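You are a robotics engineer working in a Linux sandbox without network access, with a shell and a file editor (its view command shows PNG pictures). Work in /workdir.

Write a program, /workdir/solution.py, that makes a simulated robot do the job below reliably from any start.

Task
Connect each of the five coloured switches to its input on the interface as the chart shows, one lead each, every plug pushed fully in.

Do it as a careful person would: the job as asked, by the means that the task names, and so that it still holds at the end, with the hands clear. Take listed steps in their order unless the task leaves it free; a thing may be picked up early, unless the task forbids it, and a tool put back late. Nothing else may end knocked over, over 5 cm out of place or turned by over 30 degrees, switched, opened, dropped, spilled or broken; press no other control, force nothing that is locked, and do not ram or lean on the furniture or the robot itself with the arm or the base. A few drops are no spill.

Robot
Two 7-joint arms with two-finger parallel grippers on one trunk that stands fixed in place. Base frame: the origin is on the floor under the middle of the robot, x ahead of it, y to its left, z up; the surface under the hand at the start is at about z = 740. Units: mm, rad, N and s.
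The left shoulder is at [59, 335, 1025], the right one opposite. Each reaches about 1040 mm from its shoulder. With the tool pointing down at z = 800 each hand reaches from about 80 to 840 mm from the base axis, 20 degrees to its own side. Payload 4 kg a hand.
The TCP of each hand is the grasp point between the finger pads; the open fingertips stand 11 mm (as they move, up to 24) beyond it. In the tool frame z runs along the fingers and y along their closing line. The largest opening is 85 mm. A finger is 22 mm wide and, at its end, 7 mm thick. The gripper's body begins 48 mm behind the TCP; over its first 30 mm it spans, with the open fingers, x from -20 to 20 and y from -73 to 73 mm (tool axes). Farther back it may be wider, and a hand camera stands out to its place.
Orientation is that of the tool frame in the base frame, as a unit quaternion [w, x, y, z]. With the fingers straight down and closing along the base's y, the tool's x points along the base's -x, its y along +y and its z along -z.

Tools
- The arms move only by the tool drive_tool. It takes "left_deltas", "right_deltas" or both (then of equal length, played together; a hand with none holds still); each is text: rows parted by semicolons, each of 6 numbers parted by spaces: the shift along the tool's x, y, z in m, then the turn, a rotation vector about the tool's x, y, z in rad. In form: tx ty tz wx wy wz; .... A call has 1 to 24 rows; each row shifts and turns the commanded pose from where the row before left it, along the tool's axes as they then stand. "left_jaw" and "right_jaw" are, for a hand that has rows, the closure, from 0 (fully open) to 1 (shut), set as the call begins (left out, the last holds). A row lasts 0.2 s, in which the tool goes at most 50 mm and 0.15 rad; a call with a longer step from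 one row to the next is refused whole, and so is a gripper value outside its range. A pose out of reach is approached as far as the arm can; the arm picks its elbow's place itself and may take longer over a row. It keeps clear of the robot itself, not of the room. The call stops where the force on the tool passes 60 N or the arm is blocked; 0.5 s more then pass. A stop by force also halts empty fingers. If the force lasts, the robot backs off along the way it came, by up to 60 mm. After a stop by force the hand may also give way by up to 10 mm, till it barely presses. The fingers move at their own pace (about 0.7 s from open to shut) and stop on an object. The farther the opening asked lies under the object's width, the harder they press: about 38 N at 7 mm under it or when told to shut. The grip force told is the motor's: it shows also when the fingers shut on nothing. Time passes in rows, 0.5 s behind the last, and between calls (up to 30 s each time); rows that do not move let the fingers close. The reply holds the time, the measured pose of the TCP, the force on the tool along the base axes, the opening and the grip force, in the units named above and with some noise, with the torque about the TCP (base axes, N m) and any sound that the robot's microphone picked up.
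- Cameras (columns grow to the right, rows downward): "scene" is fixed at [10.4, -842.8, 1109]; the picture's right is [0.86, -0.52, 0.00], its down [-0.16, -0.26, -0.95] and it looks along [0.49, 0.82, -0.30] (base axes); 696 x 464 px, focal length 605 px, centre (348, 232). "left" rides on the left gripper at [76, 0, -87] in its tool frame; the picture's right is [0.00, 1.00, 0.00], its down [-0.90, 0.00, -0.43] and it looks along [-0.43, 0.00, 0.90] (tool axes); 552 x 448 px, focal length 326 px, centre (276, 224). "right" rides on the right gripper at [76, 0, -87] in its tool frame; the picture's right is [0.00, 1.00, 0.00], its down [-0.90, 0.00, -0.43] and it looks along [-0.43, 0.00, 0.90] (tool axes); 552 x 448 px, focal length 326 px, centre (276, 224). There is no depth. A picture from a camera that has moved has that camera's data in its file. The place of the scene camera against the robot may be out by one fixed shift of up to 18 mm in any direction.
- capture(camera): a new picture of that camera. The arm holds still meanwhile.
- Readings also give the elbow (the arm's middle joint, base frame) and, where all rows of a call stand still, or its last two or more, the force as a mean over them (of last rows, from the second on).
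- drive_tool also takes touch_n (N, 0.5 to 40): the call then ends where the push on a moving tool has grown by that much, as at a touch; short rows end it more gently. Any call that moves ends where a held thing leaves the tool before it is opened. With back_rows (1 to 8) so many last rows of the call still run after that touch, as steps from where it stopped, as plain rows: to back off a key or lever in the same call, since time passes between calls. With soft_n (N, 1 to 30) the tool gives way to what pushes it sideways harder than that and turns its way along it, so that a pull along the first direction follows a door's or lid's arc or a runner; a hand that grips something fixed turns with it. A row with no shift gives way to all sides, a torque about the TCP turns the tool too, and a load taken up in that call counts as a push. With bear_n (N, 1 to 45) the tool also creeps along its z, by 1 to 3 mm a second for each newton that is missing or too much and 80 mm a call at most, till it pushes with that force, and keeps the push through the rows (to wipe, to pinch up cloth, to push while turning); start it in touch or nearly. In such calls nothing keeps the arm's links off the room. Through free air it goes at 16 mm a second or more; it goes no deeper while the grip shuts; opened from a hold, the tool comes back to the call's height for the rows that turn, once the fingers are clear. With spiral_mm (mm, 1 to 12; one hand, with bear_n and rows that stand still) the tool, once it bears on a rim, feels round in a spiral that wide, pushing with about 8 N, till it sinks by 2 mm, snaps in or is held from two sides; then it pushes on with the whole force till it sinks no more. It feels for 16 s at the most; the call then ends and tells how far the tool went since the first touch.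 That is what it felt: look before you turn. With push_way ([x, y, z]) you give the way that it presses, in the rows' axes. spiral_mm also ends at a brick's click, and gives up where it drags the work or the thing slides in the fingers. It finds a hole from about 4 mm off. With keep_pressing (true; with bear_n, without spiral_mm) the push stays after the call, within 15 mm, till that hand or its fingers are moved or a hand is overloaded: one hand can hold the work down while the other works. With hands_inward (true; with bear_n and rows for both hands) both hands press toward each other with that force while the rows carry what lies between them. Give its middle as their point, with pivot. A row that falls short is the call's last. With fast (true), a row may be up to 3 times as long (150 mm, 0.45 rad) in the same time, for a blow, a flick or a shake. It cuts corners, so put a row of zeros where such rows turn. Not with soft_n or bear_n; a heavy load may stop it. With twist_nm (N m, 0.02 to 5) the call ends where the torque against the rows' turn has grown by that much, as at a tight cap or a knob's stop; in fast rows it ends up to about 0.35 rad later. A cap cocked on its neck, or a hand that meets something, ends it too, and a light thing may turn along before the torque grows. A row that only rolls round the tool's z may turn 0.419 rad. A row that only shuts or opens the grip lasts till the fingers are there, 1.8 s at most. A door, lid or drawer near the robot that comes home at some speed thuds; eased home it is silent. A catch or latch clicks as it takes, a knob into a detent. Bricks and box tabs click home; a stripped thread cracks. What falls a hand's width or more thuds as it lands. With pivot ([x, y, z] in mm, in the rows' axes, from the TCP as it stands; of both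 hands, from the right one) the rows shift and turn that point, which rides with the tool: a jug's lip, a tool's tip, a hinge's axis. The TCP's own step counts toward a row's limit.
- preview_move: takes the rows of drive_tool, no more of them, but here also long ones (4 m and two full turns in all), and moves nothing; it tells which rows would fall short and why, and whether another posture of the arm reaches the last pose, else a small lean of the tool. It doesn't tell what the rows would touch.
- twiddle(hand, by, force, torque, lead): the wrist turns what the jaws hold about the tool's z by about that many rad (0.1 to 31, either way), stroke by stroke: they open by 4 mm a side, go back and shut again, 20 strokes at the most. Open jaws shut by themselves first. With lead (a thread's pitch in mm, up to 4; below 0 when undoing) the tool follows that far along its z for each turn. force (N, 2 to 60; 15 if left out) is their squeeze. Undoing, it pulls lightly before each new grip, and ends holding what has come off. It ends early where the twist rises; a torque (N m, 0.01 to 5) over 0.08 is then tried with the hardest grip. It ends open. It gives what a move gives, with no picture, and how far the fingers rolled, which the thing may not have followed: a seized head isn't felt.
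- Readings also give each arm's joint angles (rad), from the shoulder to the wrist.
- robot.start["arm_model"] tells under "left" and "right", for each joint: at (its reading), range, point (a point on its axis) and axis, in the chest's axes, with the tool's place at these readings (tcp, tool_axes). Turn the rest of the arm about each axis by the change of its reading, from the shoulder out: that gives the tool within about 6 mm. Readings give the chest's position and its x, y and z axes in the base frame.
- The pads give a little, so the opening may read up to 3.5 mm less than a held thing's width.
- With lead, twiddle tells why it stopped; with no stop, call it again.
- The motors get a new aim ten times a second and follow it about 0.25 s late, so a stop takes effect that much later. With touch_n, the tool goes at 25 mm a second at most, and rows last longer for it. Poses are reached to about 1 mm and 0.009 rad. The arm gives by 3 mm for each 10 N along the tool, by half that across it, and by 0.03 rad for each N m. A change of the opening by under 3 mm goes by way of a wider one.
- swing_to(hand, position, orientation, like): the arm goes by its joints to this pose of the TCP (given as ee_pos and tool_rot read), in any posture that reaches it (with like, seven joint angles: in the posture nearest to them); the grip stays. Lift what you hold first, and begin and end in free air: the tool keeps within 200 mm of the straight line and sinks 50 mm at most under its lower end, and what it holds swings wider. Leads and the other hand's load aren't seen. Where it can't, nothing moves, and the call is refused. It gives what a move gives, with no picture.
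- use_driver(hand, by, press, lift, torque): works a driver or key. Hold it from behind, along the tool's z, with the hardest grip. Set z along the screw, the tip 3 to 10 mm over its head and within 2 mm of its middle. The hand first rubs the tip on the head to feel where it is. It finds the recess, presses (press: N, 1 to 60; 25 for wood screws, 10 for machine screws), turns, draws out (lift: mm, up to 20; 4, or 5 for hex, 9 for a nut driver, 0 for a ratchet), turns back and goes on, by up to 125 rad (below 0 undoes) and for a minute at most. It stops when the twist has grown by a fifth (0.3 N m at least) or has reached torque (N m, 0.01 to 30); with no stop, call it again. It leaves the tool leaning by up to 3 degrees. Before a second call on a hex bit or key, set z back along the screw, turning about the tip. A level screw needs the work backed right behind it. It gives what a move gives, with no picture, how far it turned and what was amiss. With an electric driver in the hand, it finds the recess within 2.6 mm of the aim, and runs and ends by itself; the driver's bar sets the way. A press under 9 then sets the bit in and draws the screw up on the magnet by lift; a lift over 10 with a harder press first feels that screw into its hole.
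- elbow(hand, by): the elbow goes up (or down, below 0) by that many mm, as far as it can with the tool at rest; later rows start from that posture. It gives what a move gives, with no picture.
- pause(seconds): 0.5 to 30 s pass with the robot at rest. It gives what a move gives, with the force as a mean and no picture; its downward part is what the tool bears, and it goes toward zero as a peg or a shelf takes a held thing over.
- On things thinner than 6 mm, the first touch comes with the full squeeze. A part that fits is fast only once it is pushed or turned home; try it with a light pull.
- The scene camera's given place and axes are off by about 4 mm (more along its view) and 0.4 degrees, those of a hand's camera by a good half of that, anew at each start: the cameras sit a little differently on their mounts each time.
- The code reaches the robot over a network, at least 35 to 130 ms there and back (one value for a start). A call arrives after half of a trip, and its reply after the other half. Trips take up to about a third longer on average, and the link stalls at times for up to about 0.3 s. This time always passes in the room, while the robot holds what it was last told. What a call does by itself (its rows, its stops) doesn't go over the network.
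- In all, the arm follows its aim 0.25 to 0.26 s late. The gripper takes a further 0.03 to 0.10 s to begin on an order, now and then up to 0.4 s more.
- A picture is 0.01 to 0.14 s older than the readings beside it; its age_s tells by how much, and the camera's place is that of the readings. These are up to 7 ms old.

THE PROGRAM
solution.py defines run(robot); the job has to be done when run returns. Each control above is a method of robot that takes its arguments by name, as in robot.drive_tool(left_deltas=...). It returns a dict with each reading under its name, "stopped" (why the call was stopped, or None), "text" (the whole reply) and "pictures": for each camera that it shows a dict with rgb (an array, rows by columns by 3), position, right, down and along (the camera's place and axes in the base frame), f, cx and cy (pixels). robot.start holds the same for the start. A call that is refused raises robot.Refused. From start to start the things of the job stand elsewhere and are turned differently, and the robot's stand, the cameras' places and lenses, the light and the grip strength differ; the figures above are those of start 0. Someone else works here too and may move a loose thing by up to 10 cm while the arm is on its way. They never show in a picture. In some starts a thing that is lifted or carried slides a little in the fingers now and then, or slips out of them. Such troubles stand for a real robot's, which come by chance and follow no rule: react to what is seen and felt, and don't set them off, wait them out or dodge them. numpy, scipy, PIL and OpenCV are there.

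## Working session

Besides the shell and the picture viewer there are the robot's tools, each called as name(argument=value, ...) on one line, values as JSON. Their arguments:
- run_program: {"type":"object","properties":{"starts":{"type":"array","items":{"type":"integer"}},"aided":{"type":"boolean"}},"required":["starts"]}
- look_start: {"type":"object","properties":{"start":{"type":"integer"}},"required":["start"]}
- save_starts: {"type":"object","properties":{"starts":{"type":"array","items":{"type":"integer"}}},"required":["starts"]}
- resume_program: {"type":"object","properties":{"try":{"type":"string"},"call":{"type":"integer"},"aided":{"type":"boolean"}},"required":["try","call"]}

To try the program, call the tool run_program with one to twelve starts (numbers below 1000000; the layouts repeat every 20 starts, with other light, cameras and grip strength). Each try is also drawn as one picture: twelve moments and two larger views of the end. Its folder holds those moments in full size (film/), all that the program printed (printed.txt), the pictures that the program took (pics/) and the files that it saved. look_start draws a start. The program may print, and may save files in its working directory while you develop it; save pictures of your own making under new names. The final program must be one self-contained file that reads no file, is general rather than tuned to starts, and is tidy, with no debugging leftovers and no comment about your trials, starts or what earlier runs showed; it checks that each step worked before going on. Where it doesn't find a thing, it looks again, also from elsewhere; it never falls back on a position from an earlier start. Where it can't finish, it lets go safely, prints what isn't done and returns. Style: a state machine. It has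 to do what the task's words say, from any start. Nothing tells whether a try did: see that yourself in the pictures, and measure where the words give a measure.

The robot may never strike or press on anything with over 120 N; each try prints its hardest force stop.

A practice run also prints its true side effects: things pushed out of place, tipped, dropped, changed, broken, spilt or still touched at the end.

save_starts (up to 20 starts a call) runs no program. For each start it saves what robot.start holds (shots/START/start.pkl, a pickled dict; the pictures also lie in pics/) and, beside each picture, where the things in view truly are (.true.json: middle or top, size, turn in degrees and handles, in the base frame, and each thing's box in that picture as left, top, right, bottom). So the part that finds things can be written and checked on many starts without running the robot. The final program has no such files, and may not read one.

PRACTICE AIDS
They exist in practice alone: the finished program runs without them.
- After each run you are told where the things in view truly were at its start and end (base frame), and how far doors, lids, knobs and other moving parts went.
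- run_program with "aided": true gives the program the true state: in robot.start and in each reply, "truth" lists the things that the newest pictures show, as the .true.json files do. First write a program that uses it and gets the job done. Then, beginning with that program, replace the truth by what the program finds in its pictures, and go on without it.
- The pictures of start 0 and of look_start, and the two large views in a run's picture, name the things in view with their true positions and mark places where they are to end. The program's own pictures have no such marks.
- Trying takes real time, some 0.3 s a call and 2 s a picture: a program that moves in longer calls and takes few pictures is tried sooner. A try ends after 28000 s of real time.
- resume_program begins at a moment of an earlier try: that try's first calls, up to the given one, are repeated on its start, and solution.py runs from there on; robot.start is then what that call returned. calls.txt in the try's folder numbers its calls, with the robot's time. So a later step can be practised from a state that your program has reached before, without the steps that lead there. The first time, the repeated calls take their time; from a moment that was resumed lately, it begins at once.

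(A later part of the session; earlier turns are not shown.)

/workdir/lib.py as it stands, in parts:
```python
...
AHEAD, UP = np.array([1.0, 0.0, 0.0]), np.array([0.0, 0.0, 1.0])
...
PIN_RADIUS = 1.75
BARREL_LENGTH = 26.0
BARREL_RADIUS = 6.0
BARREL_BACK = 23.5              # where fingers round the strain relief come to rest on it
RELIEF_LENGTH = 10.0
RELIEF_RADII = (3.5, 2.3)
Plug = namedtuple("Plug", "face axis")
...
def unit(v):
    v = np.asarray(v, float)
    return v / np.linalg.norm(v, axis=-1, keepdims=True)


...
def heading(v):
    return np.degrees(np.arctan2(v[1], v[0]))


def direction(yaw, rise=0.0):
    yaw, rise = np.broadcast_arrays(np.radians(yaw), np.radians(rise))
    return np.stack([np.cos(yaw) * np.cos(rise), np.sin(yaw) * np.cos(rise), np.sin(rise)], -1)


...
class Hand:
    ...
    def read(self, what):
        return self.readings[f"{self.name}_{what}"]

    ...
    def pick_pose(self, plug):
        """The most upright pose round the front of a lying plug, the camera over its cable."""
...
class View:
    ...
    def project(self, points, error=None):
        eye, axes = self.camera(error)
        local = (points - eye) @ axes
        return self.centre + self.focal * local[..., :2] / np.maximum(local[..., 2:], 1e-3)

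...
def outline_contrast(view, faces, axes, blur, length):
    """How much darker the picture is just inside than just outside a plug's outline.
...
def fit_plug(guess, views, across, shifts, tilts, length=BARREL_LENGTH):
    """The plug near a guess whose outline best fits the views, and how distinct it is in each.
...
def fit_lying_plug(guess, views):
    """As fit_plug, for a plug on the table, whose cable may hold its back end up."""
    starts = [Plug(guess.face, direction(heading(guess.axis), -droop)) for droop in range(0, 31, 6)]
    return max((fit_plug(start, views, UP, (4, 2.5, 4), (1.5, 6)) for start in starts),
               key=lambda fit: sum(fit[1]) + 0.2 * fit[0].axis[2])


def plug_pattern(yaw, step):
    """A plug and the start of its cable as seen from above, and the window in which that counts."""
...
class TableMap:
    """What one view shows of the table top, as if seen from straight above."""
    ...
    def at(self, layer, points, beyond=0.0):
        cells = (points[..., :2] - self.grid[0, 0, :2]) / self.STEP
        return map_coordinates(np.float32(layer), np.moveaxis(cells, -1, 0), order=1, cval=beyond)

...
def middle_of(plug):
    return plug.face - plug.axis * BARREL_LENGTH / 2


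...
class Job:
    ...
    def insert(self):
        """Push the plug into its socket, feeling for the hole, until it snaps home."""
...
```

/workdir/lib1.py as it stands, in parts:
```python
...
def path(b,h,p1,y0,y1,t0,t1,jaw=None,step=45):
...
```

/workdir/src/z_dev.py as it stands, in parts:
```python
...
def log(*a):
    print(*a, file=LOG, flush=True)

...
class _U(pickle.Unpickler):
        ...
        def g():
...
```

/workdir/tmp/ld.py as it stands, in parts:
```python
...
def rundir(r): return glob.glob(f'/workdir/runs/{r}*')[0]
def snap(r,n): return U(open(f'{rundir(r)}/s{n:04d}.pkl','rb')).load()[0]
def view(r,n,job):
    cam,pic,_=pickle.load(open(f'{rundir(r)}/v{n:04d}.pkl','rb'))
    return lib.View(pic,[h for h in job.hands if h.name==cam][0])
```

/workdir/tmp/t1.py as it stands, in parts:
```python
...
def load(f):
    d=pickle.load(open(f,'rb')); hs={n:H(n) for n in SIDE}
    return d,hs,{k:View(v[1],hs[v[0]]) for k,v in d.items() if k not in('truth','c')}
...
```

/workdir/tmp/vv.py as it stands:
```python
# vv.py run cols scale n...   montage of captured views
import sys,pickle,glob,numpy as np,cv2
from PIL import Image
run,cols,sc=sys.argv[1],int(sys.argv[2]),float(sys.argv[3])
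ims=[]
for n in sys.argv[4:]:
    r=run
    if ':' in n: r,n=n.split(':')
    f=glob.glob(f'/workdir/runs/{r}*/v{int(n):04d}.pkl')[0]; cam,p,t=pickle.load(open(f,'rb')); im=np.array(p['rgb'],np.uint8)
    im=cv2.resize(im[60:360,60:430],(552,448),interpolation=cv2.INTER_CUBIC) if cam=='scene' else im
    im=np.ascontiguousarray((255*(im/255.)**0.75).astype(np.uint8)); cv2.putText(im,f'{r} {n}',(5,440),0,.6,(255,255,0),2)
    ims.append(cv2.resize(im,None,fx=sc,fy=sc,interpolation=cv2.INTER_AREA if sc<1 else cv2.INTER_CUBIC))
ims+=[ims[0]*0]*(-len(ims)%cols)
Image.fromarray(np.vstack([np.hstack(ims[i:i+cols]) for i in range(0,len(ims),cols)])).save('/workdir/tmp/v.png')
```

```bash
cd /workdir && grep -n -A22 "== choose_lead @367" runs/030_start100/log.txt | cut -c1-260; grep -A26 "== find_other_end @316" runs/030_start104/log.txt | cut -c1-260; python tmp/vv.py 030_start100 3 0.9 371 379 030_start104:320 030_start104:327 030_start104:329 030_start104:331 2>&1 | tail -1
```

```text
483:== choose_lead @367 real 1096 yellow input held (array([-0.2, -0. , 36.2]), np.float64(-1.3)) spot [ 383.7 -300.3  746. ]
484-  [368] t624 r [ 435.6 -342.5 1036.5] F [ 0.1  0.8 -0.2] gap 35.3 0 q [-0.6  0.4 -0.6  1.5  0.   1.5  1.5]   
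485-  [369] capture right
486-== clear_socket @369 real 1100 red input held (array([-0.2, -0. , 36.2]), np.float64(-1.3)) spot [ 383.7 -300.3  746. ]
487-  [370] t627 r [ 363.7 -160.7  916.4] F [-0.2 -0.2  0.6] gap 35.3 0 q [-0.2  0.3 -0.7  2.1  0.   0.7  1.1]   
488-  [371] capture right
489-  cable (array([-0.8,  0.6,  0. ]), np.float64(-3.220376780807671))
490-  [372] t628 r [352.2 -92.2 899.5] F [-0.6  0.1  0. ] gap 0.2 32 q [ 0.2  0.4 -0.6  1.9  0.3  0.9  0.6]   
491-  [373] t630 r [350.7 -91.3 830.8] F [-0.4  0.2  0. ] gap 0.2 33 q [ 0.3  0.5 -0.5  2.   0.4  0.7  0.5]   
492-  [374] t632 r [351.2 -92.7 798. ] F [0.2 0.  0.4] gap 0.2 33 q [ 0.4  0.6 -0.4  2.1  0.5  0.6  0.4] {'touch_n': 3} stopped in row 9 (right hand): the force on the tool changed by as much as was asked; the commanded pose now l 
493-  [375] t633 r [351.  -92.7 798.9] F [ 0.5  0.1 -0.2] gap 0.2 33 q [ 0.4  0.6 -0.4  2.1  0.5  0.6  0.4]   
494-  [376] t636 r [ 406.8 -124.3  797.7] F [0.4 0.2 0.9] gap 0.2 32 q [ 0.2  0.6 -0.4  2.   0.5  0.6  0.6] {'touch_n': 6}  
495-  [377] t638 r [ 406.1 -125.8  919.1] F [ 1.  -0.2  0.2] gap 0.2 33 q [ 0.1  0.4 -0.6  1.8  0.3  1.   0.8]   
496-  [378] t639 r [ 365.2 -158.   914.9] F [0.6 0.6 0.1] gap 0.2 32 q [-0.2  0.3 -0.7  2.1  0.   0.7  1.1]   
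497-  [379] capture right
498-  cable None
499-== pick @379 real 1139 red input held (array([-0.2, -0. , 36.2]), np.float64(-1.3)) spot [ 383.7 -300.3  746. ]
500-  [380] t641 r [ 387.6 -235.   905.7] F [-0.5 -0.3  0.4] gap 25.7 0 q [-0.4  0.3 -0.6  2.2 -0.2  0.7  0.8]  stopped in row 6 (right hand): the force on the tool passed its limit at 69 N (the readings are from after the 
501-  !! Trouble('the right hand did not get to [ 357. -444.  907.]')
502-== recover @380 real 1145 red input held (array([-0.2, -0. , 36.2]), np.float64(-1.3)) spot [ 383.7 -300.3  746. ]
503-  [381] t642 l [ 439.5  307.9 1018.8] F [-0.4  0.   0.3] gap 26.4 0 q [-0.3  0.2 -0.4  1.7  0.1  1.2  1.4]   
504-  [382] t643 l [ 439.4  309.3 1020. ] F [0.5 0.  0. ] gap 26.4 0 q [-0.3  0.2 -0.4  1.7  0.1  1.2  1.4]   
505-  [383] t645 r [ 387.9 -234.1  906. ] F [-0.4  0.1  0.8] gap 26.6 0 q [-0.4  0.3 -0.6  2.1 -0.2  0.7  0.8]   
== find_other_end @316 real 916 green switch held (array([-6. ,  0. , 35.8]), np.float64(-11.9)) spot [394.3 300.  746. ]
  [317] t536 l [411.2 323.2 985.7] F [ 0.   0.7 -0.4] gap 35.5 0 q [-0.7  0.3 -0.8  1.8  0.1  1.2  1.5]   
  [318] capture left
== clear_socket @318 real 919 green switch held (array([-6. ,  0. , 35.8]), np.float64(-11.9)) spot [394.3 300.  746. ]
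  [319] t539 l [454.4  36.5 904.1] F [ 0.7 -0.2  0.1] gap 35.5 0 q [ 0.1  0.6 -0.6  1.7  0.2  0.9  0.8]   
  [320] capture left
  cable (array([-0.9, -0.4,  0. ]), np.float64(-7.007073197358708))
  [321] t540 l [451.6 -29.8 886.7] F [1.1 0.1 0. ] gap 0.0 29 q [ 0.5  0.7 -0.5  1.4  0.4  1.1  0.5]   
  [322] t541 l [452.5 -33.  817.8] F [0.1 1.1 0.1] gap 0.0 29 q [ 0.5  0.8 -0.5  1.5  0.4  0.9  0.5]   
  [323] t544 l [453.4 -31.3 788. ] F [0.1 0.2 0.2] gap 0.0 28 q [ 0.5  0.9 -0.4  1.5  0.4  0.9  0.5] {'touch_n': 3} stopped in row 9 (left hand): the force on the tool changed by as much as was asked; the commanded pose now li 
  [324] t545 l [452.6 -30.9 789.1] F [-0.2  0.8  0.4] gap 0.0 29 q [ 0.5  0.9 -0.4  1.5  0.4  0.9  0.5]   
  [325] t548 l [482.   17.4 788.7] F [-1.3 -2.4  0.3] gap 0.0 29 q [ 0.4  0.9 -0.4  1.5  0.4  0.8  0.6] {'touch_n': 6} stopped in row 13 (left hand): the force on the tool changed by as much as was asked; the commanded pose now l 
  [326] t549 l [474.    9.8 912.9] F [ -7.8 -13.1 -12. ] gap 0.0 29 q [ 0.3  0.7 -0.5  1.4  0.3  1.1  0.7]   
  [327] t550 l [476.3  12.4 916.1] F [-13.9 -19.  -18.2] gap 0.0 29 q [ 0.3  0.7 -0.5  1.4  0.3  1.1  0.7]   
  [328] t551 l [478.2  13.7 917.6] F [-19.5 -24.7 -24.2] gap 0.0 29 q [ 0.3  0.7 -0.5  1.4  0.3  1.1  0.7]   
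  [329] t552 l [464.2  34.6 910.7] F [ -7.6 -29.4 -16.8] gap 0.0 29 q [ 0.1  0.6 -0.6  1.7  0.2  0.9  0.8]   
  [330] t553 l [461.5  39.7 904.8] F [ -3.7 -26.6 -12.6] gap 0.0 28 q [ 0.1  0.6 -0.6  1.7  0.2  0.9  0.8]   
  [331] capture left
  cable None
== pick @331 real 953 green switch held (array([-6. ,  0. , 35.8]), np.float64(-11.9)) spot [394.3 300.  746. ]
  [332] t554 l [444.3  64.9 907. ] F [ 0.3  2.2 -0.2] gap 11.3 0 q [ 0.   0.5 -0.6  1.8  0.2  0.8  0.8]  stopped in row 3 (left hand): the force on the tool passed its limit at 71 N (the readings are from after the  ['heard: pop, thud']
  !! Trouble('the left hand did not get to [394. 287. 913.]')
== recover @332 real 957 green switch held (array([-6. ,  0. , 35.8]), np.float64(-11.9)) spot [394.3 300.  746. ]
  [333] t556 r [ 444.2 -351.2 1019.6] F [-0.2 -0.4  0.9] gap 26.6 0 q [-0.1  0.2 -0.   1.7  0.   1.2  1.6]   
  [334] t557 r [ 443.4 -350.9 1019.9] F [0.1 0.3 0.6] gap 26.6 0 q [-0.1  0.2 -0.   1.7  0.   1.2  1.6]   
  [335] t558 l [442.7  62.6 906.8] F [0.1 0.5 0.1] gap 25.4 0 q [ 0.   0.5 -0.6  1.8  0.2  0.8  0.8]   
  [336] t559 l [444.5  77.9 966. ] F [0.1 0.1 0.5] gap 25.4 0 q [-0.   0.5 -0.7  1.7  0.1  1.   0.9]   
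IndexError: list index out of range
```

```bash
cd /workdir && python tmp/vv.py 030_start100 2 1.2 371 379 030_start104:320 030_start104:331
```

```text
(no output)
```

View /workdir/tmp/v.png

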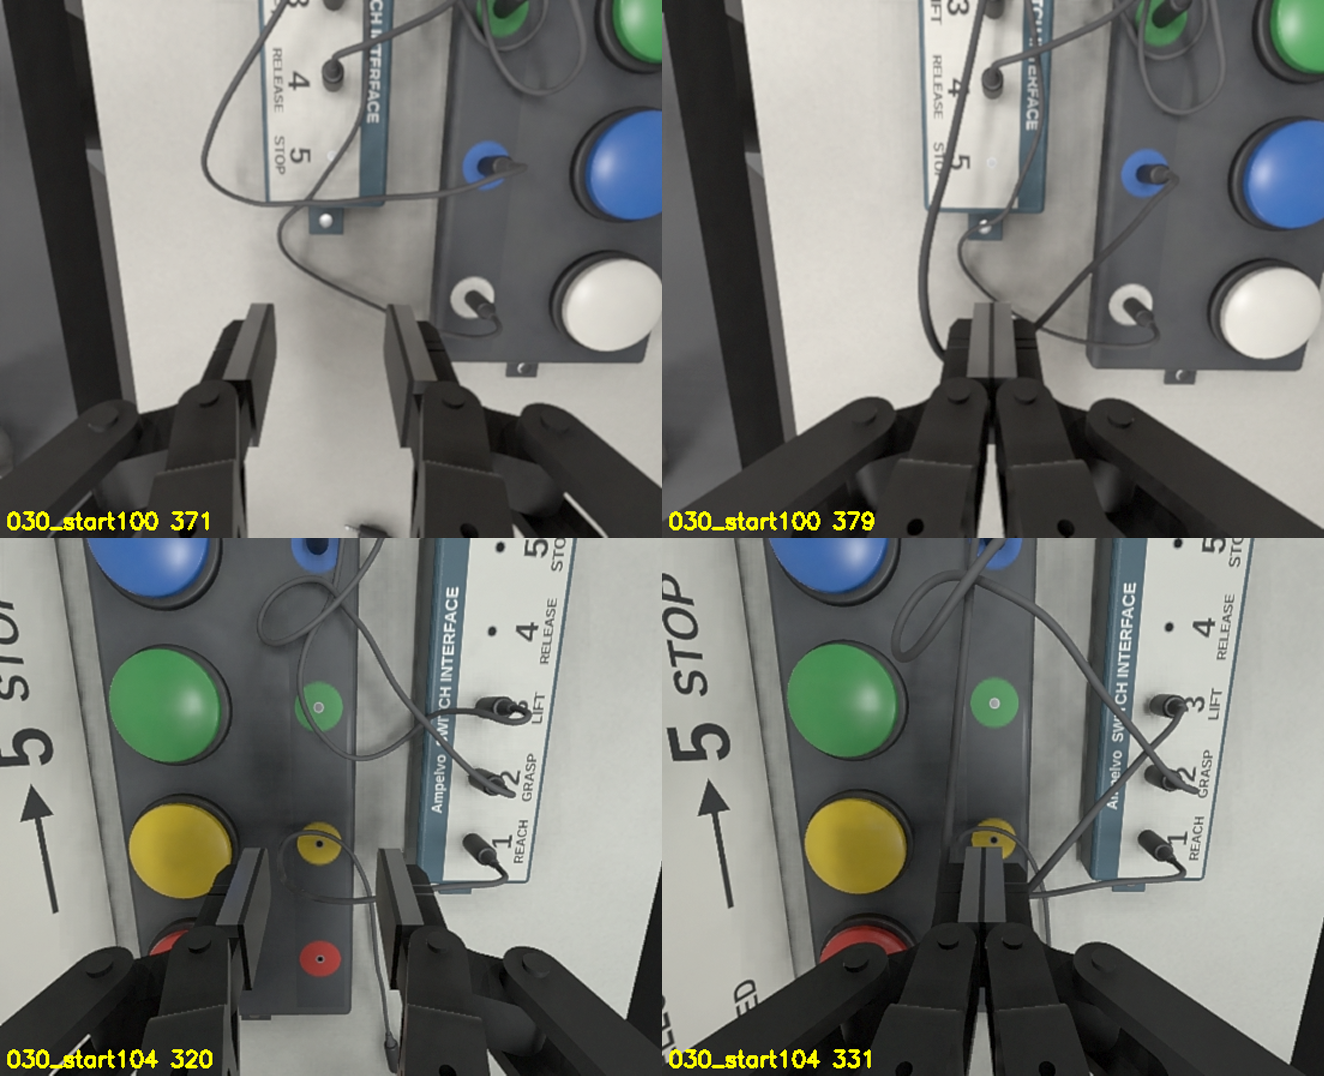

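```bash
cd /workdir && python tmp/vv.py 030_start108 4 0.8 64 68 79 90 341 353 363 373 030_start109:64 030_start109:68 030_start109:79 030_start109:86 030_start100:101 030_start100:105 030_start104:265 030_start104:269 || grep -n capture runs/030_start104/log.txt | grep -E "\[26"
```

```text
338:  [264] capture left
342:  [267] capture left
346:  [269] capture leftTraceback (most recent call last):
  File "/workdir/tmp/vv.py", line 9, in <module>
    f=glob.glob(f'/workdir/runs/{r}*/v{int(n):04d}.pkl')[0]; cam,p,t=pickle.load(open(f,'rb')); im=np.array(p['rgb'],np.uint8)
      ~~~~~~~~~~~~~~~~~~~~~~~~~~~~~~~~~~~~~~~~~~~~~~~~~~^^^
IndexError: list index out of range
```

View /workdir/tmp/v.png

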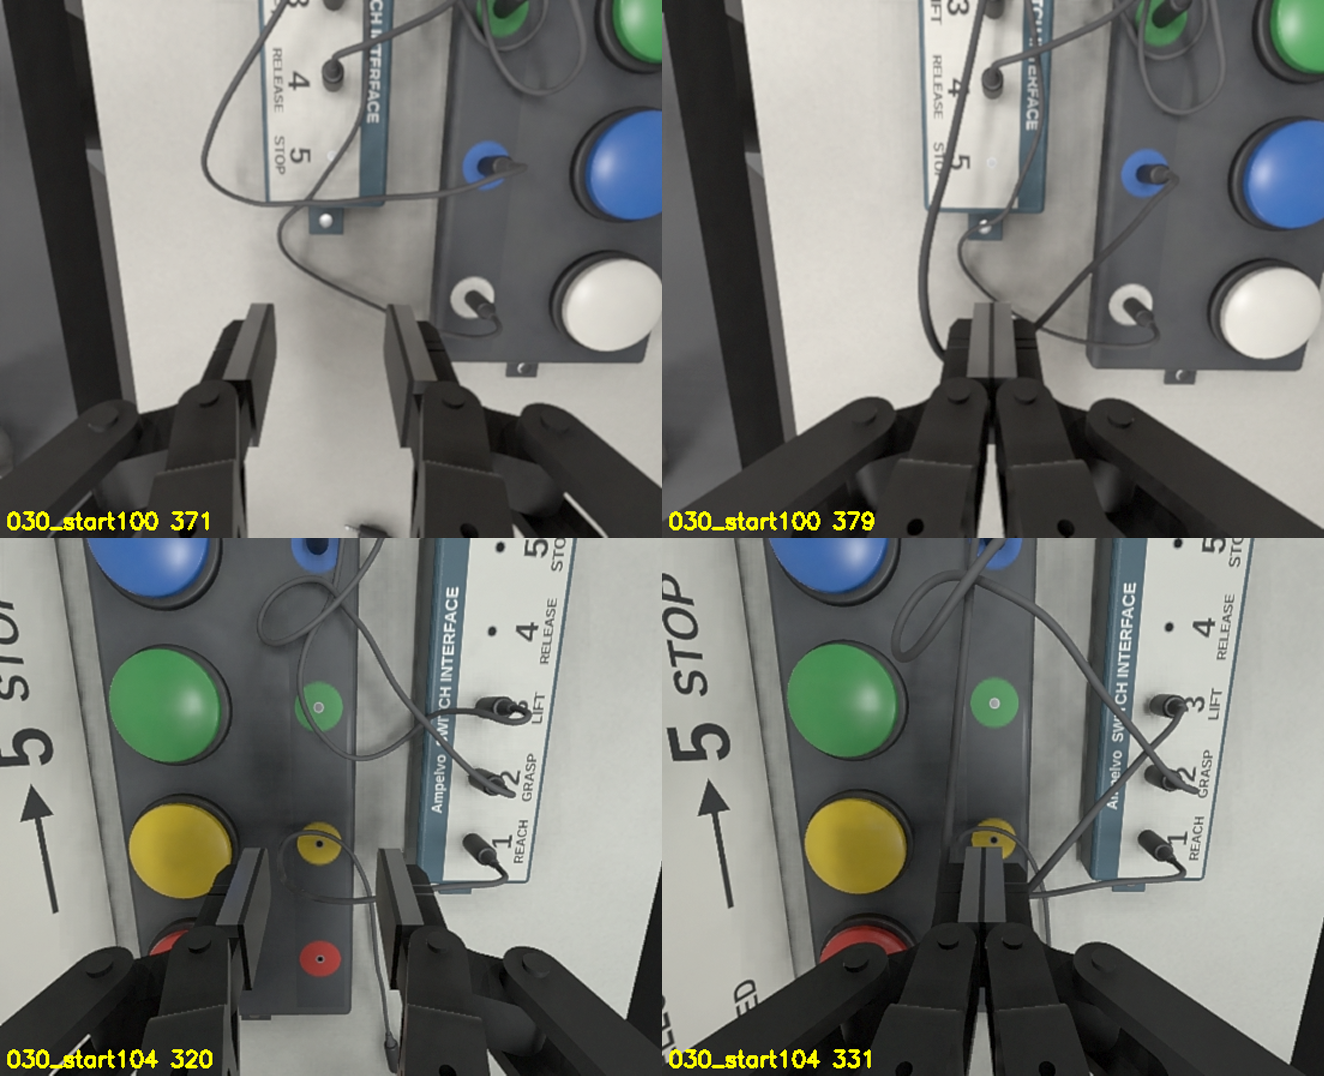

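```bash
cd /workdir && python tmp/vv.py 030_start108 4 0.8 64 68 79 97 341 353 363 383 030_start109:64 030_start109:68 030_start109:79 030_start109:86 030_start100:101 030_start100:105 030_start104:267 030_start104:269
```

```text
(no output)
```

View /workdir/tmp/v.png

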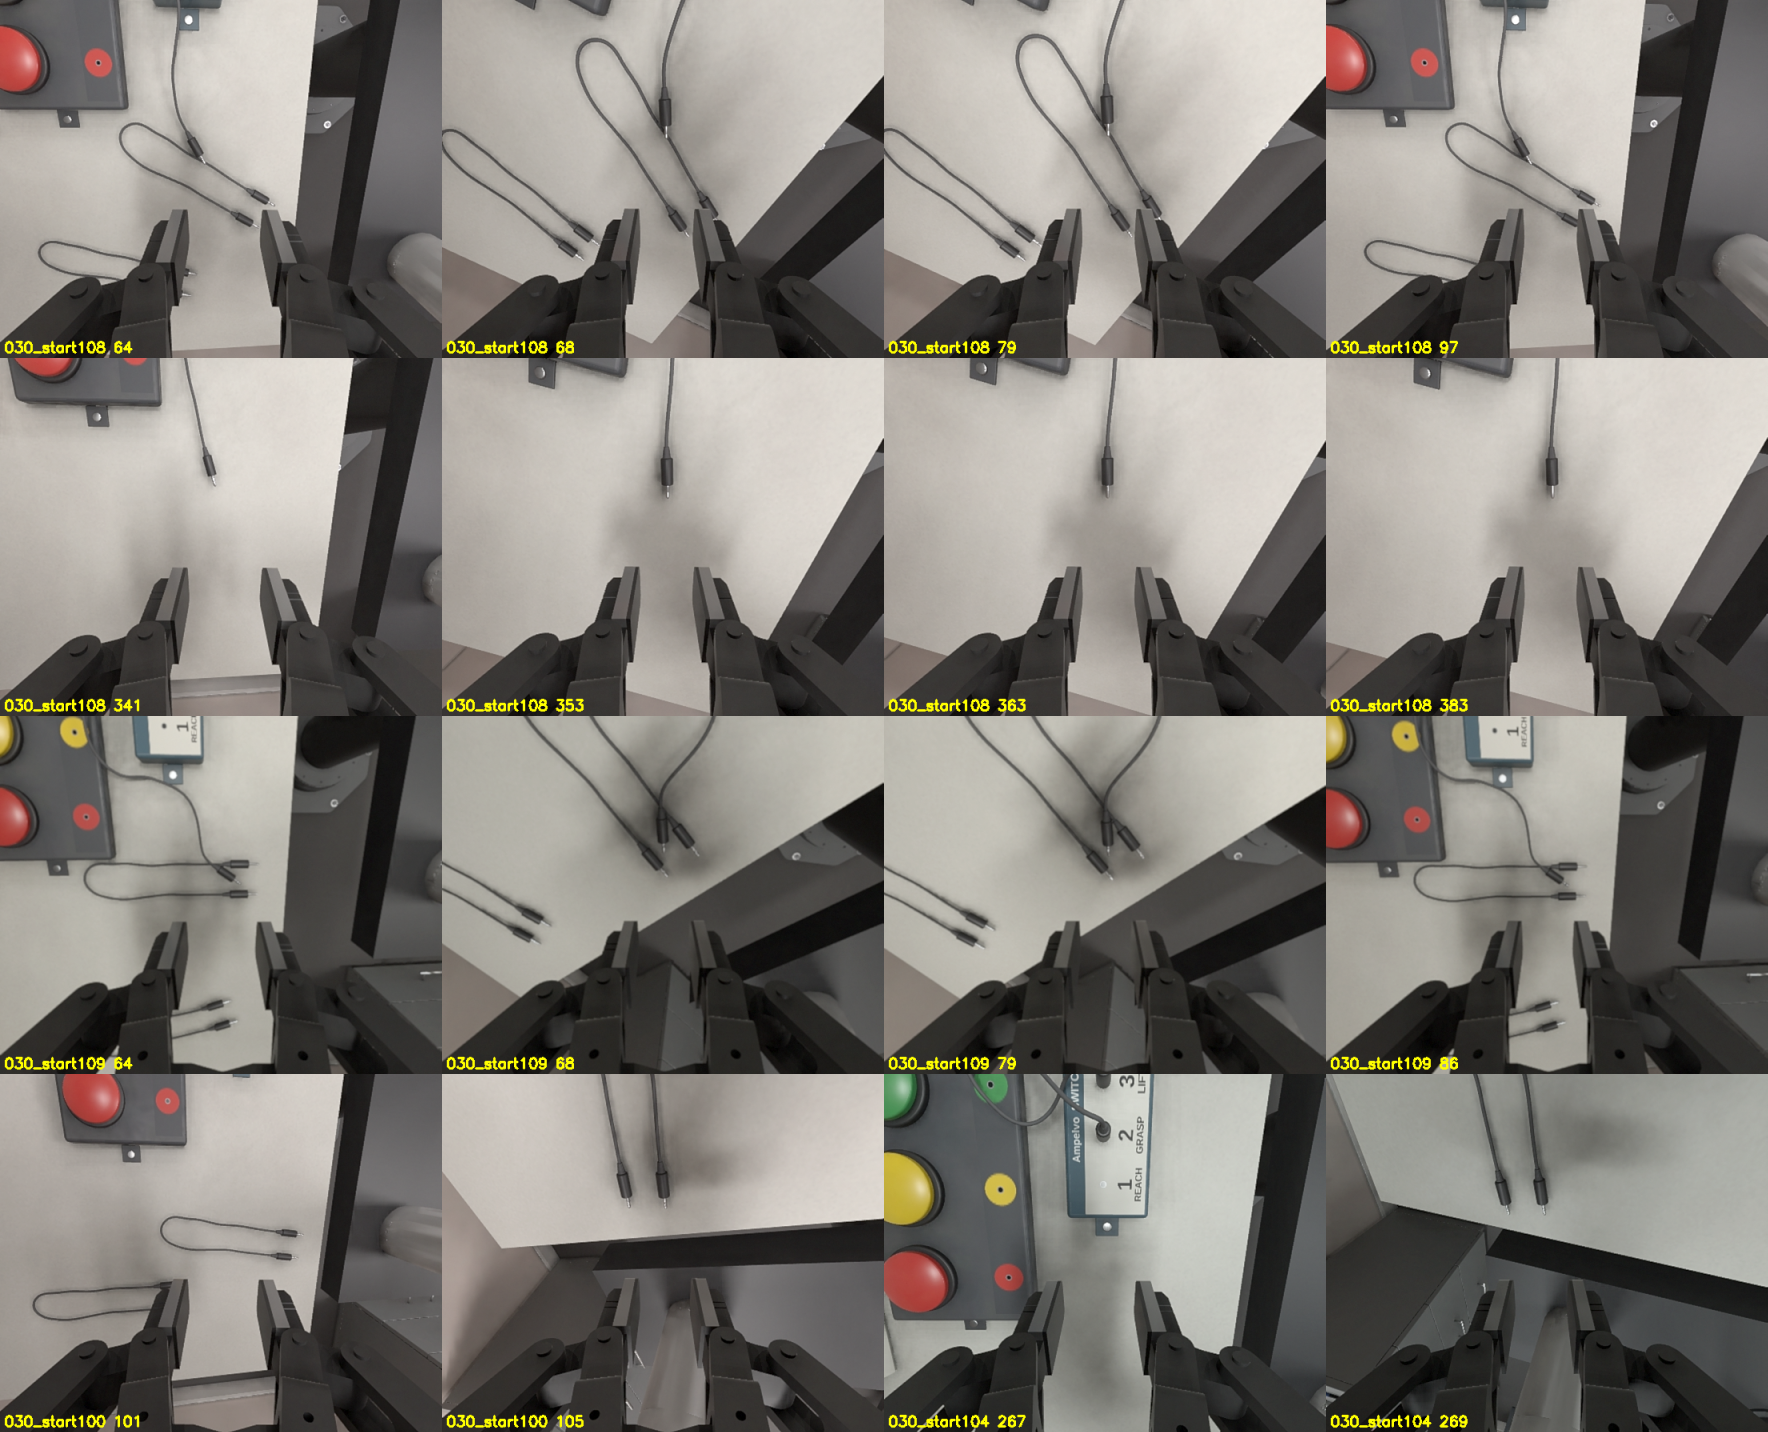

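```bash
cd /workdir && cat tmp/ld.py && cat > tmp/t20.py <<'E'
import sys,re; sys.path.insert(0,'/workdir/tmp')
from ld import *
from lib import *
np.set_printoptions(precision=2,suppress=True)
for f in sorted(glob.glob('/workdir/runs/0[23]*/log.txt')):
  r=f.split('/')[3]; L=open(f).read()
  for m in re.finditer(r'== pick @(\d+)(.*?)(?===|\Z)',L,re.S):
    if 'no longer' not in m[2]: continue
    caps=[int(x) for x in re.findall(r'\[(\d+)\] capture',m[2])]
    try: job=snap(r,int(m[1]))
    except Exception as e: continue
    v=view(r,caps[0],job); t=TableMap(v); mid=middle_of(job.plug)
    yaws, likeness = np.arange(0, 360, 7.5), []
    for yaw in yaws:
        shape, window = plug_pattern(yaw, t.STEP)
        match, mean, square = (cv2.filter2D(layer, -1, kernel) for layer, kernel in ((t.dark, shape), (t.dark, window), (t.dark ** 2, window)))
        likeness.append(match / np.sqrt(np.maximum(square - mean ** 2, 0) + 0.005))
    S=np.max(likeness,0); near=np.linalg.norm((t.grid-mid)[...,:2],axis=2)<15
    idx=np.unravel_index(np.where(near,S,-1).argmax(),S.shape)
    axis=direction(yaws[np.argmax([l[idx] for l in likeness])]); g=Plug(t.grid[idx]+axis*13,axis)
    p,c=fit_plug(g,[v],UP,(3,0,2),(0,8))
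    print(r,caps,'like %.2f'%S[idx],'around %.2f'%t.at(t.brightness,t.grid[idx]+16*direction(yaws)).mean(),'c %.2f'%c[0],'d',(middle_of(p)-mid)[:2],'yaw',round(heading(p.axis)),round(heading(job.plug.axis)),'pose',job.giver.pick_pose(p) is not None, 'tilt',round(np.degrees(np.arccos(unit(v.eye-mid)[2]))),'f',round(v.focal))
E
python tmp/t20.py
```

```text
import sys,pickle,glob,numpy as np
sys.path.insert(0,'/workdir')
import lib
np.set_printoptions(precision=1,suppress=True,linewidth=170)
class U(pickle.Unpickler):
    def find_class(s,m,n): return getattr(lib,n) if n in('Job','Hand','View','TableMap','Plug','Readings') else super().find_class(m,n)
def rundir(r): return glob.glob(f'/workdir/runs/{r}*')[0]
def snap(r,n): return U(open(f'{rundir(r)}/s{n:04d}.pkl','rb')).load()[0]
def view(r,n,job):
    cam,pic,_=pickle.load(open(f'{rundir(r)}/v{n:04d}.pkl','rb'))
    return lib.View(pic,[h for h in job.hands if h.name==cam][0])
024_start57 [309, 311] like 0.87 around 0.86 c 0.58 d [ 0.18 -0.26] yaw -63 -67 pose True tilt 17 f 326
024_start57 [320, 322] like 0.86 around 0.86 c 0.58 d [-0.18 -0.24] yaw -63 -67 pose True tilt 18 f 326
024_start57 [331, 333] like 0.87 around 0.86 c 0.59 d [-0.22 -0.13] yaw -63 -67 pose True tilt 17 f 326
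024_start57 [407, 409] like 0.80 around 0.89 c 0.45 d [-0.8  -0.41] yaw -121 -127 pose True tilt 17 f 326
024_start57 [418, 420] like 0.81 around 0.89 c 0.47 d [-0.33  0.28] yaw -121 -127 pose True tilt 17 f 326
024_start57 [429, 431] like 0.81 around 0.89 c 0.46 d [-0.61 -0.16] yaw -121 -127 pose True tilt 17 f 326
026_start64 [314] like 0.87 around 0.75 c 0.24 d [-0.34  1.94] yaw 110 110 pose True tilt 15 f 326
026_start64 [601, 603] like 0.70 around 0.65 c 0.42 d [-0.26  0.17] yaw -28 -31 pose True tilt 17 f 326
026_start64 [739, 741] like 0.69 around 0.75 c 0.42 d [0.38 0.11] yaw -28 -26 pose True tilt 17 f 326
026_start64 [783] like 0.58 around 0.89 c 0.12 d [18.32 -1.49] yaw 178 168 pose True tilt 17 f 326
030_start100 [105] like 0.85 around 0.51 c 0.20 d [-0.03 -0.48] yaw 172 172 pose True tilt 29 f 326
030_start101 [540] like 0.18 around 0.46 c 0.07 d [-13.36  -3.48] yaw 7 -173 pose True tilt 19 f 326
030_start101 [558] like 0.18 around 0.45 c 0.08 d [-6.84 -3.17] yaw 7 -174 pose True tilt 19 f 326
030_start101 [576] like 0.23 around 0.46 c 0.08 d [ 4.31 -2.72] yaw 173 -174 pose True tilt 18 f 326
030_start101 [602] like 0.62 around 0.66 c 0.17 d [-10.03   1.29] yaw -64 -58 pose True tilt 27 f 326
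030_start104 [269] like 0.84 around 0.81 c 0.24 d [-1.79 -0.43] yaw -167 -168 pose True tilt 31 f 326
030_start108 [68] like 0.73 around 0.65 c 0.22 d [-0.01  0.8 ] yaw 117 118 pose True tilt 16 f 326
030_start108 [79] like 0.74 around 0.67 c 0.21 d [0.22 0.32] yaw 117 118 pose True tilt 15 f 326
030_start108 [90] like 0.74 around 0.66 c 0.22 d [-0.22  1.72] yaw 117 119 pose True tilt 15 f 326
030_start108 [126, 128] like 0.79 around 0.87 c 0.45 d [ 1.  -1.8] yaw 44 38 pose True tilt 18 f 326
030_start108 [353] like 0.82 around 0.71 c 0.26 d [0.84 1.09] yaw 106 106 pose True tilt 12 f 326
030_start108 [363] like 0.84 around 0.71 c 0.27 d [-0.08  0.86] yaw 106 107 pose True tilt 12 f 326
030_start108 [373] like 0.84 around 0.69 c 0.23 d [0.11 1.01] yaw 106 107 pose True tilt 12 f 326
030_start109 [68] like 0.64 around 0.37 c 0.36 d [0.28 0.31] yaw 145 144 pose True tilt 18 f 326
030_start109 [79] like 0.65 around 0.40 c 0.37 d [-0.11  0.73] yaw 145 143 pose True tilt 18 f 326
030_start109 [116] like 0.88 around 0.73 c 0.26 d [-2.34 -0.36] yaw -180 180 pose True tilt 20 f 326
```

```bash
cd /workdir && cat > tmp/t21.py <<'E'
import sys,re; sys.path.insert(0,'/workdir/tmp')
from ld import *
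from lib import *
from PIL import Image
np.set_printoptions(precision=2,suppress=True)
ims=[]
for r,s,n in (('030_start100',103,105),('030_start104',267,269),('030_start108',66,68),('030_start108',351,353),('030_start109',114,116),('030_start109',66,68),('030_start108',124,126),('030_start108',124,128),('026_start64',312,314),('030_start101',538,540),('030_start101',600,602),('030_start101',462,464)):
    job=snap(r,s); v=view(r,n,job); g=job.plug
    p,c=fit_plug(g,[v],UP,(3,0,3),(0,8))
    fin=np.linalg.norm(v.eye-p.face)/v.focal*1.2
    cs=outline_contrast(v,p.face[None],p.axis[None],max(1.5,1.4*fin),BARREL_LENGTH)[0]
    p2,c2=fit_lying_plug(g,[v])
    print(r,n,cs,'%.2f'%c[0],'| lying %.2f'%c2[0],p2.face-g.face,p2.axis[2].round(2))
    u,w=v.project(middle_of(p)).astype(int); K=5
    im=cv2.resize(np.uint8(v.rgb[max(w-45,0):w+45,u-40:u+40]),None,fx=K,fy=K,interpolation=cv2.INTER_CUBIC)
    side=unit(np.cross(p.axis,v.eye-p.face))
    for a,b in ((0,6),(0,-6),(-26,6),(-26,-6),(14,0)):
        q=(v.project(p.face+a*p.axis+b*side)-[u-40,max(w-45,0)]+.5)*K; cv2.circle(im,tuple(q.astype(int)),3,(255,0,0),-1)
    cv2.putText(im,f'{r[-3:]} {n}',(5,20),0,.6,(255,255,0),2)
    ims.append(cv2.resize(im,(400,450)))
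Image.fromarray(np.vstack([np.hstack(ims[i:i+4]) for i in range(0,12,4)])).save('tmp/v.png')
E
python tmp/t21.py
```

```text
030_start100 105 [0.58 0.5  0.01 0.58 0.26] 0.20 | lying 0.45 [ 1.5  -0.05 -2.17] -0.02
030_start104 269 [0.66 0.6  0.03 0.64 0.38] 0.25 | lying 0.60 [ 1.77  0.65 -1.18] -0.31
030_start108 68 [0.47 0.53 0.05 0.56 0.34] 0.22 | lying 0.36 [ 1.66 -3.02 -1.44] -0.5
030_start108 353 [0.57 0.6  0.23 0.59 0.38] 0.35 | lying 0.46 [ 1.1   0.75 -2.31] 0.01
030_start109 116 [0.61 0.54 0.09 0.54 0.4 ] 0.26 | lying 0.45 [ 0.33  0.25 -1.77] -0.22
030_start109 68 [0.47 0.39 0.5  0.08 0.2 ] 0.36 | lying 0.37 [ 0.52 -0.35  1.53] 0.0
030_start108 126 [0.52 0.58 0.39 0.62 0.48] 0.45 | lying 0.45 [ 0.22 -0.97 -0.6 ] -0.0
030_start108 128 [0.31 0.52 0.1  0.6  0.49] 0.25 | lying 0.23 [ 2.4   1.87 -1.25] 0.0
026_start64 314 [0.58 0.6  0.58 0.05 0.45] 0.51 | lying 0.52 [ 0.18  0.25 -2.7 ] -0.0
030_start101 540 [-0.    0.47  0.01  0.07  0.27] 0.08 | lying 0.08 [-0.2   0.   -1.04] 0.0
030_start101 602 [0.03 0.34 0.22 0.01 0.13] 0.09 | lying 0.13 [-4.97  2.05 -1.51] 0.0
030_start101 464 [0.55 0.39 0.53 0.58 0.35] 0.44 | lying 0.44 [ 0.2   0.71 -0.71] -0.0
```

View /workdir/tmp/v.png

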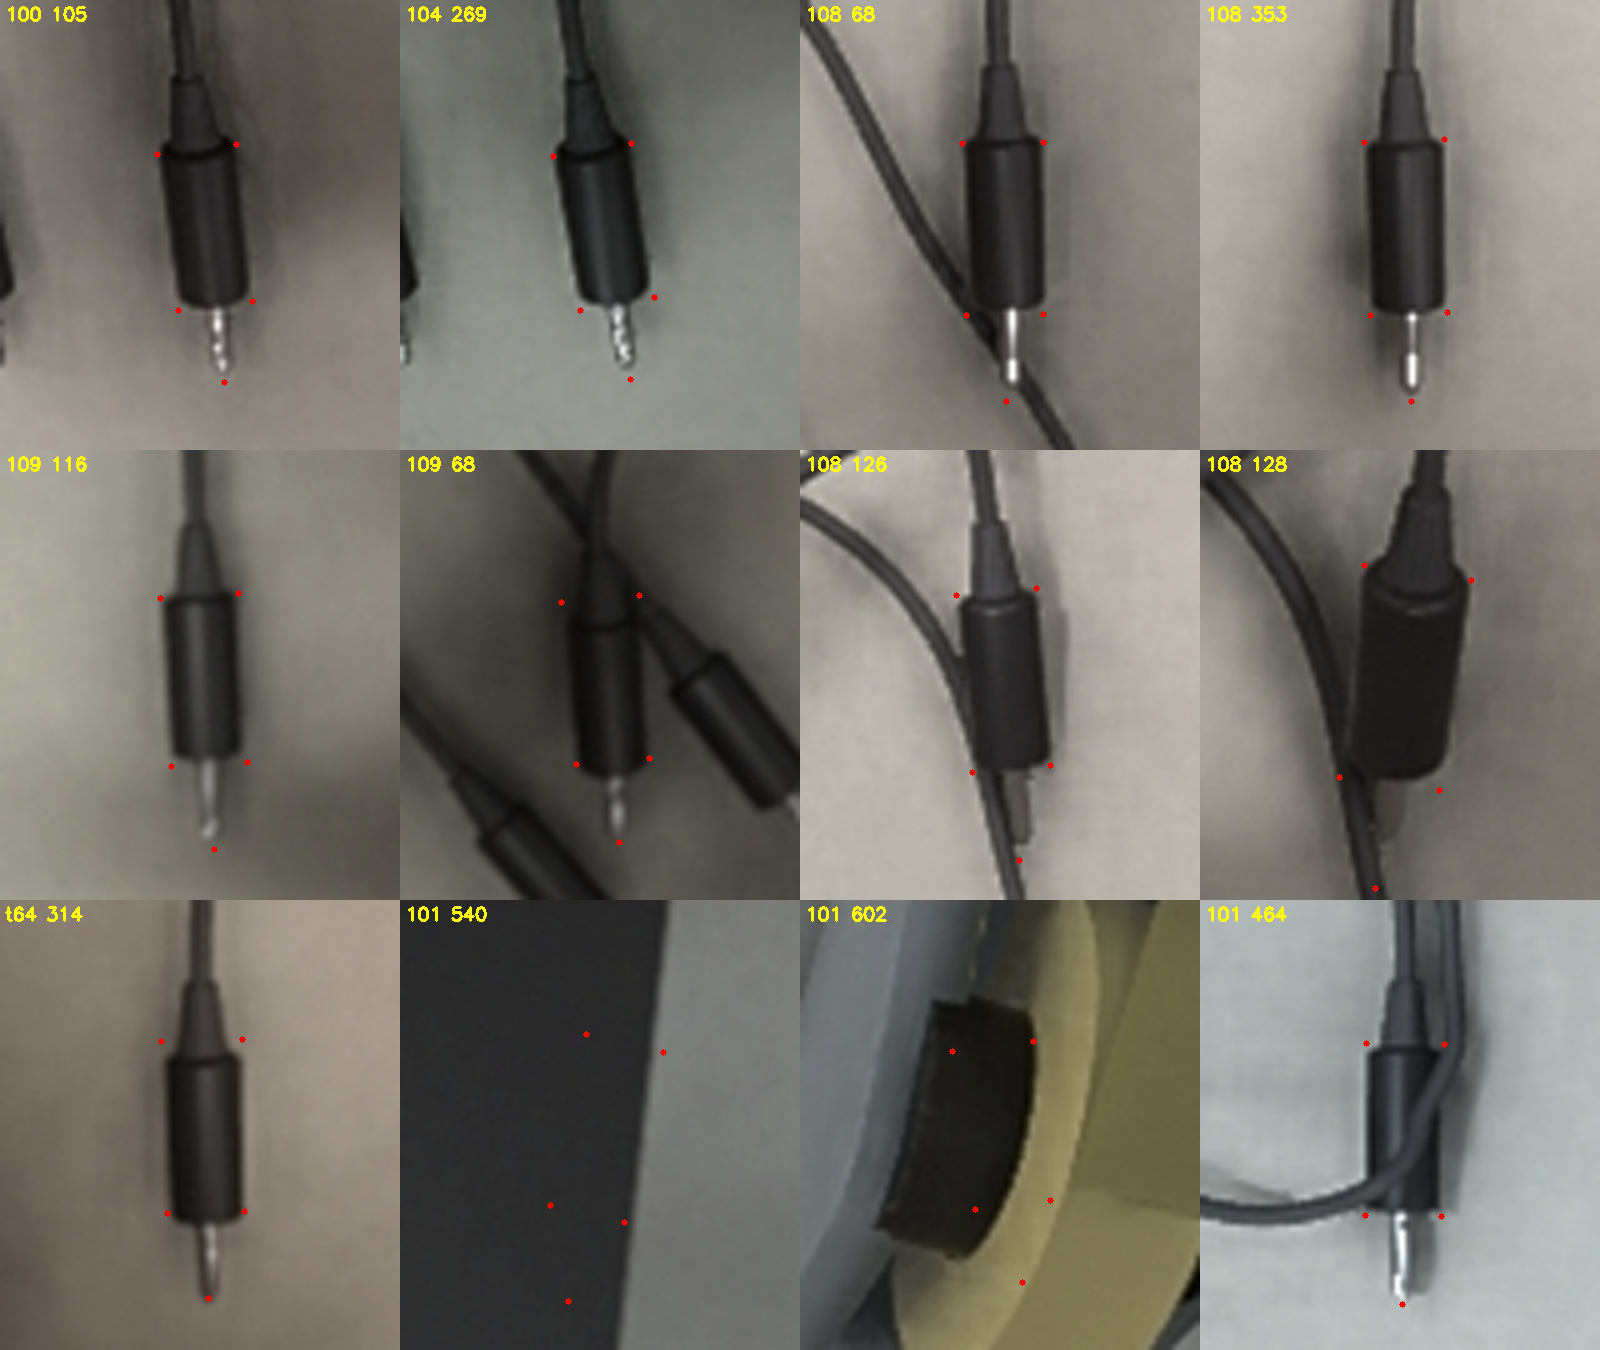

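```bash
cd /workdir && cat > tmp/t22.py <<'E'
import sys,re; sys.path.insert(0,'/workdir/tmp')
from ld import *
import lib
from lib import *
np.set_printoptions(precision=2,suppress=True)
cases=[]
for f in sorted(glob.glob('/workdir/runs/0[23][09]*/log.txt')):
  r=f.split('/')[3]; L=open(f).read()
  for m in re.finditer(r'== pick @(\d+)(.*?)(?===|\Z)',L,re.S):
    caps=[int(x) for x in re.findall(r'\[(\d+)\] capture',m[2])]
    if len(caps)<2 or r[:3] not in('029','030'): continue
    job=snap(r,int(m[1])); cases.append((r,int(m[1]),job.end,job.plug,[view(r,n,job) for n in caps]))
pickle.dump(cases,open('tmp/cases.pkl','wb'))
sel=[c for c in cases if c[2]=='input'][::2]
for L in (23,24,24.5,25,25.5,26):
    lib.BARREL_LENGTH=L; out=[]
    for r,n,e,g,vs in sel:
        p,c=fit_plug(g,vs,UP,(4,2.5,4),(1.5,6),L)
        cs=[outline_contrast(v,p.face[None],p.axis[None],0.8,L)[0] for v in vs]
        out.append(np.r_[np.concatenate(cs),p.face[2],(p.face-g.face)@g.axis])
    print(L,np.mean(out,0),np.mean(out,0)[:10].sum())
E
python tmp/t22.py; python - <<'E'
import json,glob
f=sorted(glob.glob('/workdir/shots/0/**/*.true.json',recursive=True))[0]
d=json.load(open(f)); d=d if isinstance(d,list) else d.get('things',d)
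print([x for x in d if 'plug' in str(x)][:2])
E
```

```text
23 [  0.56   0.47   0.45   0.41   0.36   0.51   0.49   0.5    0.49   0.29 746.13  -1.43] 4.548760483041406
24 [  0.58   0.46   0.51   0.47   0.37   0.51   0.5    0.51   0.44   0.32 745.68  -0.79] 4.670849189295301
24.5 [  0.59   0.46   0.49   0.46   0.37   0.5    0.5    0.48   0.37   0.34 745.49  -0.49] 4.558093094266951
25 [  0.59   0.44   0.44   0.43   0.39   0.5    0.5    0.43   0.27   0.35 745.27  -0.23] 4.342141749204269
25.5 [  0.58   0.43   0.4    0.36   0.4    0.49   0.5    0.4    0.14   0.38 745.07  -0.09] 4.071437794515597
26 [  0.57   0.41   0.39   0.28   0.4    0.45   0.48   0.43   0.07   0.38 744.78  -0.05] 3.854122156443607
[{'name': 'jack plug', 'centre': [467.0, 446.0, 746.0], 'size': [12.0, 12.0, 49.0], 'yaw': 82.0, 'tilt': 90, 'foot_top_z': [740.0, 752.0], 'box': [464, 94, 480, 140]}, {'name': 'jack plug', 'centre': [469.0, 406.0, 746.0], 'size': [12.0, 12.0, 49.0], 'yaw': 57.0, 'tilt': 90, 'foot_top_z': [740.0, 752.0], 'box': [428, 96, 443, 142]}]
```

```bash
cd /workdir && sed -i 's/^BARREL_LENGTH = 26.0/BARREL_LENGTH = 24.0/; s/^RELIEF_LENGTH = 10.0/RELIEF_LENGTH = 11.0/' src/a_head.py && ./build.sh && cat > tmp/t23.py <<'E'
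import sys,re; sys.path.insert(0,'/workdir/tmp')
from ld import *
from lib import *
np.set_printoptions(precision=1,suppress=True)
cases=pickle.load(open('tmp/cases.pkl','rb'))
errs=[]
for r,n,e,g,vs in cases:
    L=open(rundir(r)+'/log.txt').read(); L=L[L.index(f'== pick @{n} '):]
    nxt=L.find('== pick',10); L=L[:nxt] if nxt>0 else L
    old=re.search(r'fit \[.*?\] yaw \S+ rise (\S+)',L)
    a=re.search(r'== measure .*?float64\((.*?)\)',L); b=re.search(r'== insert .*?float64\((.*?)\)',L)
    p,c=fit_lying_plug(g,vs); new=np.degrees(np.arcsin(p.axis[2]))
    if not(old and a and b): print(r,n,e,'new',round(new),np.array(c)*100); continue
    true=float(old[1])+(float(b[1])-float(a[1]))*-1
    errs.append((float(old[1])-true,new-true,min(c)))
    if abs(true)>4 or abs(new)>4 or abs(float(old[1]))>4 or min(c)<.4: print(r,n,e,'old',old[1],'diff %.1f'%(float(b[1])-float(a[1])),'true %.1f'%true,'new %.1f'%new,np.array(c)*100,'z %.1f'%p.face[2])
errs=np.array(errs); print(len(errs),np.abs(errs).mean(0),np.abs(errs).max(0))
E
python tmp/t23.py; python tmp/t20.py | cut -c1-60
```

```text
029_start103 68 switch old 0.2 diff 2.1 true -1.9 new -17.8 [57.5 23.9] z 742.7
029_start103 104 input old -13.2 diff 13.9 true -27.1 new 0.7 [62.5 56.2] z 745.0
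029_start103 149 switch old -1.1 diff 4.0 true -5.1 new 0.3 [62.5 50.5] z 747.3
029_start105 315 switch old 0.6 diff -4.2 true 4.8 new -5.9 [52.2 52.9] z 745.8
029_start105 353 input old -5.3 diff 5.2 true -10.5 new -0.5 [56.3 50.4] z 746.3
030_start100 66 switch old -0.6 diff -6.7 true 6.1 new 0.5 [57.8 43.7] z 746.3
030_start100 113 input old -11.8 diff 13.0 true -24.8 new -0.2 [60.3 51.6] z 745.0
030_start100 389 input old -0.2 diff 5.0 true -5.2 new 0.1 [50.7 49.1] z 745.3
030_start101 23 input old -6.5 diff 7.1 true -13.6 new 0.1 [47.5 46.5] z 744.4
030_start101 312 switch new -1 [55.2 49.5]
030_start101 462 switch new 0 [46.3 32. ]
030_start101 481 switch old 1.0 diff -4.9 true 5.9 new 0.3 [47.8 39.4] z 745.6
030_start102 159 switch old -23.9 diff 24.8 true -48.7 new 0.5 [58.5 47. ] z 745.1
030_start102 199 input old -12.8 diff 12.0 true -24.8 new -0.2 [57.4 57. ] z 743.9
030_start102 241 switch old -24.2 diff 24.6 true -48.8 new 0.4 [57.  48.3] z 744.7
030_start104 277 input old -12.0 diff 12.2 true -24.2 new -0.2 [61.2 54.6] z 745.2
030_start104 353 switch old -29.5 diff 27.5 true -57.0 new 0.5 [60.9 49.6] z 745.7
030_start104 916 input old 0.6 diff 16.4 true -15.8 new 0.7 [40.6 36.1] z 747.9
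030_start106 193 input old -12.2 diff 12.7 true -24.9 new -0.1 [48.2 31.1] z 745.8
030_start106 322 switch old -29.6 diff 12.8 true -42.4 new -18.6 [55.2 40.6] z 744.7
030_start106 407 switch old -0.5 diff 3.7 true -4.2 new -0.2 [57.5 49.5] z 745.7
030_start107 67 switch old -11.7 diff 13.3 true -25.0 new -11.4 [40.4 31. ] z 748.0
030_start107 105 input old 0.2 diff -0.7 true 0.9 new -0.0 [63.1 32.7] z 745.6
030_start107 184 input old -6.3 diff 6.0 true -12.3 new -0.0 [61.9 55.7] z 744.3
030_start107 317 switch old -0.7 diff -11.8 true 11.1 new -6.1 [47.8 40.7] z 746.8
030_start108 124 input new -18 [45.1 31.4]
030_start108 137 input old -6.1 diff 6.9 true -13.0 new 0.5 [56.7 53.8] z 746.1
030_start109 168 switch old -5.3 diff 14.9 true -20.2 new 0.4 [52.1 39.5] z 747.0
030_start109 206 input old -6.3 diff 5.9 true -12.2 new -0.1 [47.3 50.7] z 745.5
108 [3.3 5.5 0.5] [27.5 57.5  0.6]
024_start57 [309, 311] like 0.86 around 0.86 c 0.57 d [-0.33
024_start57 [320, 322] like 0.86 around 0.86 c 0.57 d [-0.58
024_start57 [331, 333] like 0.87 around 0.86 c 0.58 d [-0.72
024_start57 [407, 409] like 0.79 around 0.89 c 0.46 d [-0.22
024_start57 [418, 420] like 0.79 around 0.89 c 0.47 d [0.17 
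024_start57 [429, 431] like 0.80 around 0.89 c 0.46 d [0.01 
026_start64 [314] like 0.86 around 0.75 c 0.57 d [ 0.47 -0.3
026_start64 [601, 603] like 0.69 around 0.65 c 0.46 d [-1.07
026_start64 [739, 741] like 0.69 around 0.74 c 0.43 d [-0.29
026_start64 [783] like 0.57 around 0.93 c 0.21 d [2.99 0.81]
030_start100 [105] like 0.84 around 0.51 c 0.51 d [ 2.39 -0.
030_start101 [540] like 0.18 around 0.46 c 0.08 d [-13.49  -
030_start101 [558] like 0.18 around 0.45 c 0.08 d [-5.17 -3.
030_start101 [576] like 0.24 around 0.46 c 0.08 d [ 2.94 -2.
030_start101 [602] like 0.61 around 0.66 c 0.15 d [-10.67   
030_start104 [269] like 0.82 around 0.81 c 0.61 d [0.73 0.21
030_start108 [68] like 0.72 around 0.65 c 0.36 d [ 0.78 -1.5
030_start108 [79] like 0.73 around 0.67 c 0.39 d [ 0.93 -1.9
030_start108 [90] like 0.73 around 0.66 c 0.39 d [ 0.5  -0.6
030_start108 [126, 128] like 0.78 around 0.86 c 0.42 d [-0.0
030_start108 [353] like 0.81 around 0.71 c 0.50 d [ 1.3  -0.
030_start108 [363] like 0.83 around 0.71 c 0.48 d [ 0.57 -0.
030_start108 [373] like 0.83 around 0.69 c 0.52 d [ 0.66 -0.
030_start109 [68] like 0.64 around 0.37 c 0.37 d [-0.15  0.5
030_start109 [79] like 0.64 around 0.40 c 0.38 d [0.05 0.42]
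030_start109 [116] like 0.86 around 0.73 c 0.50 d [-0.32 -0.
```

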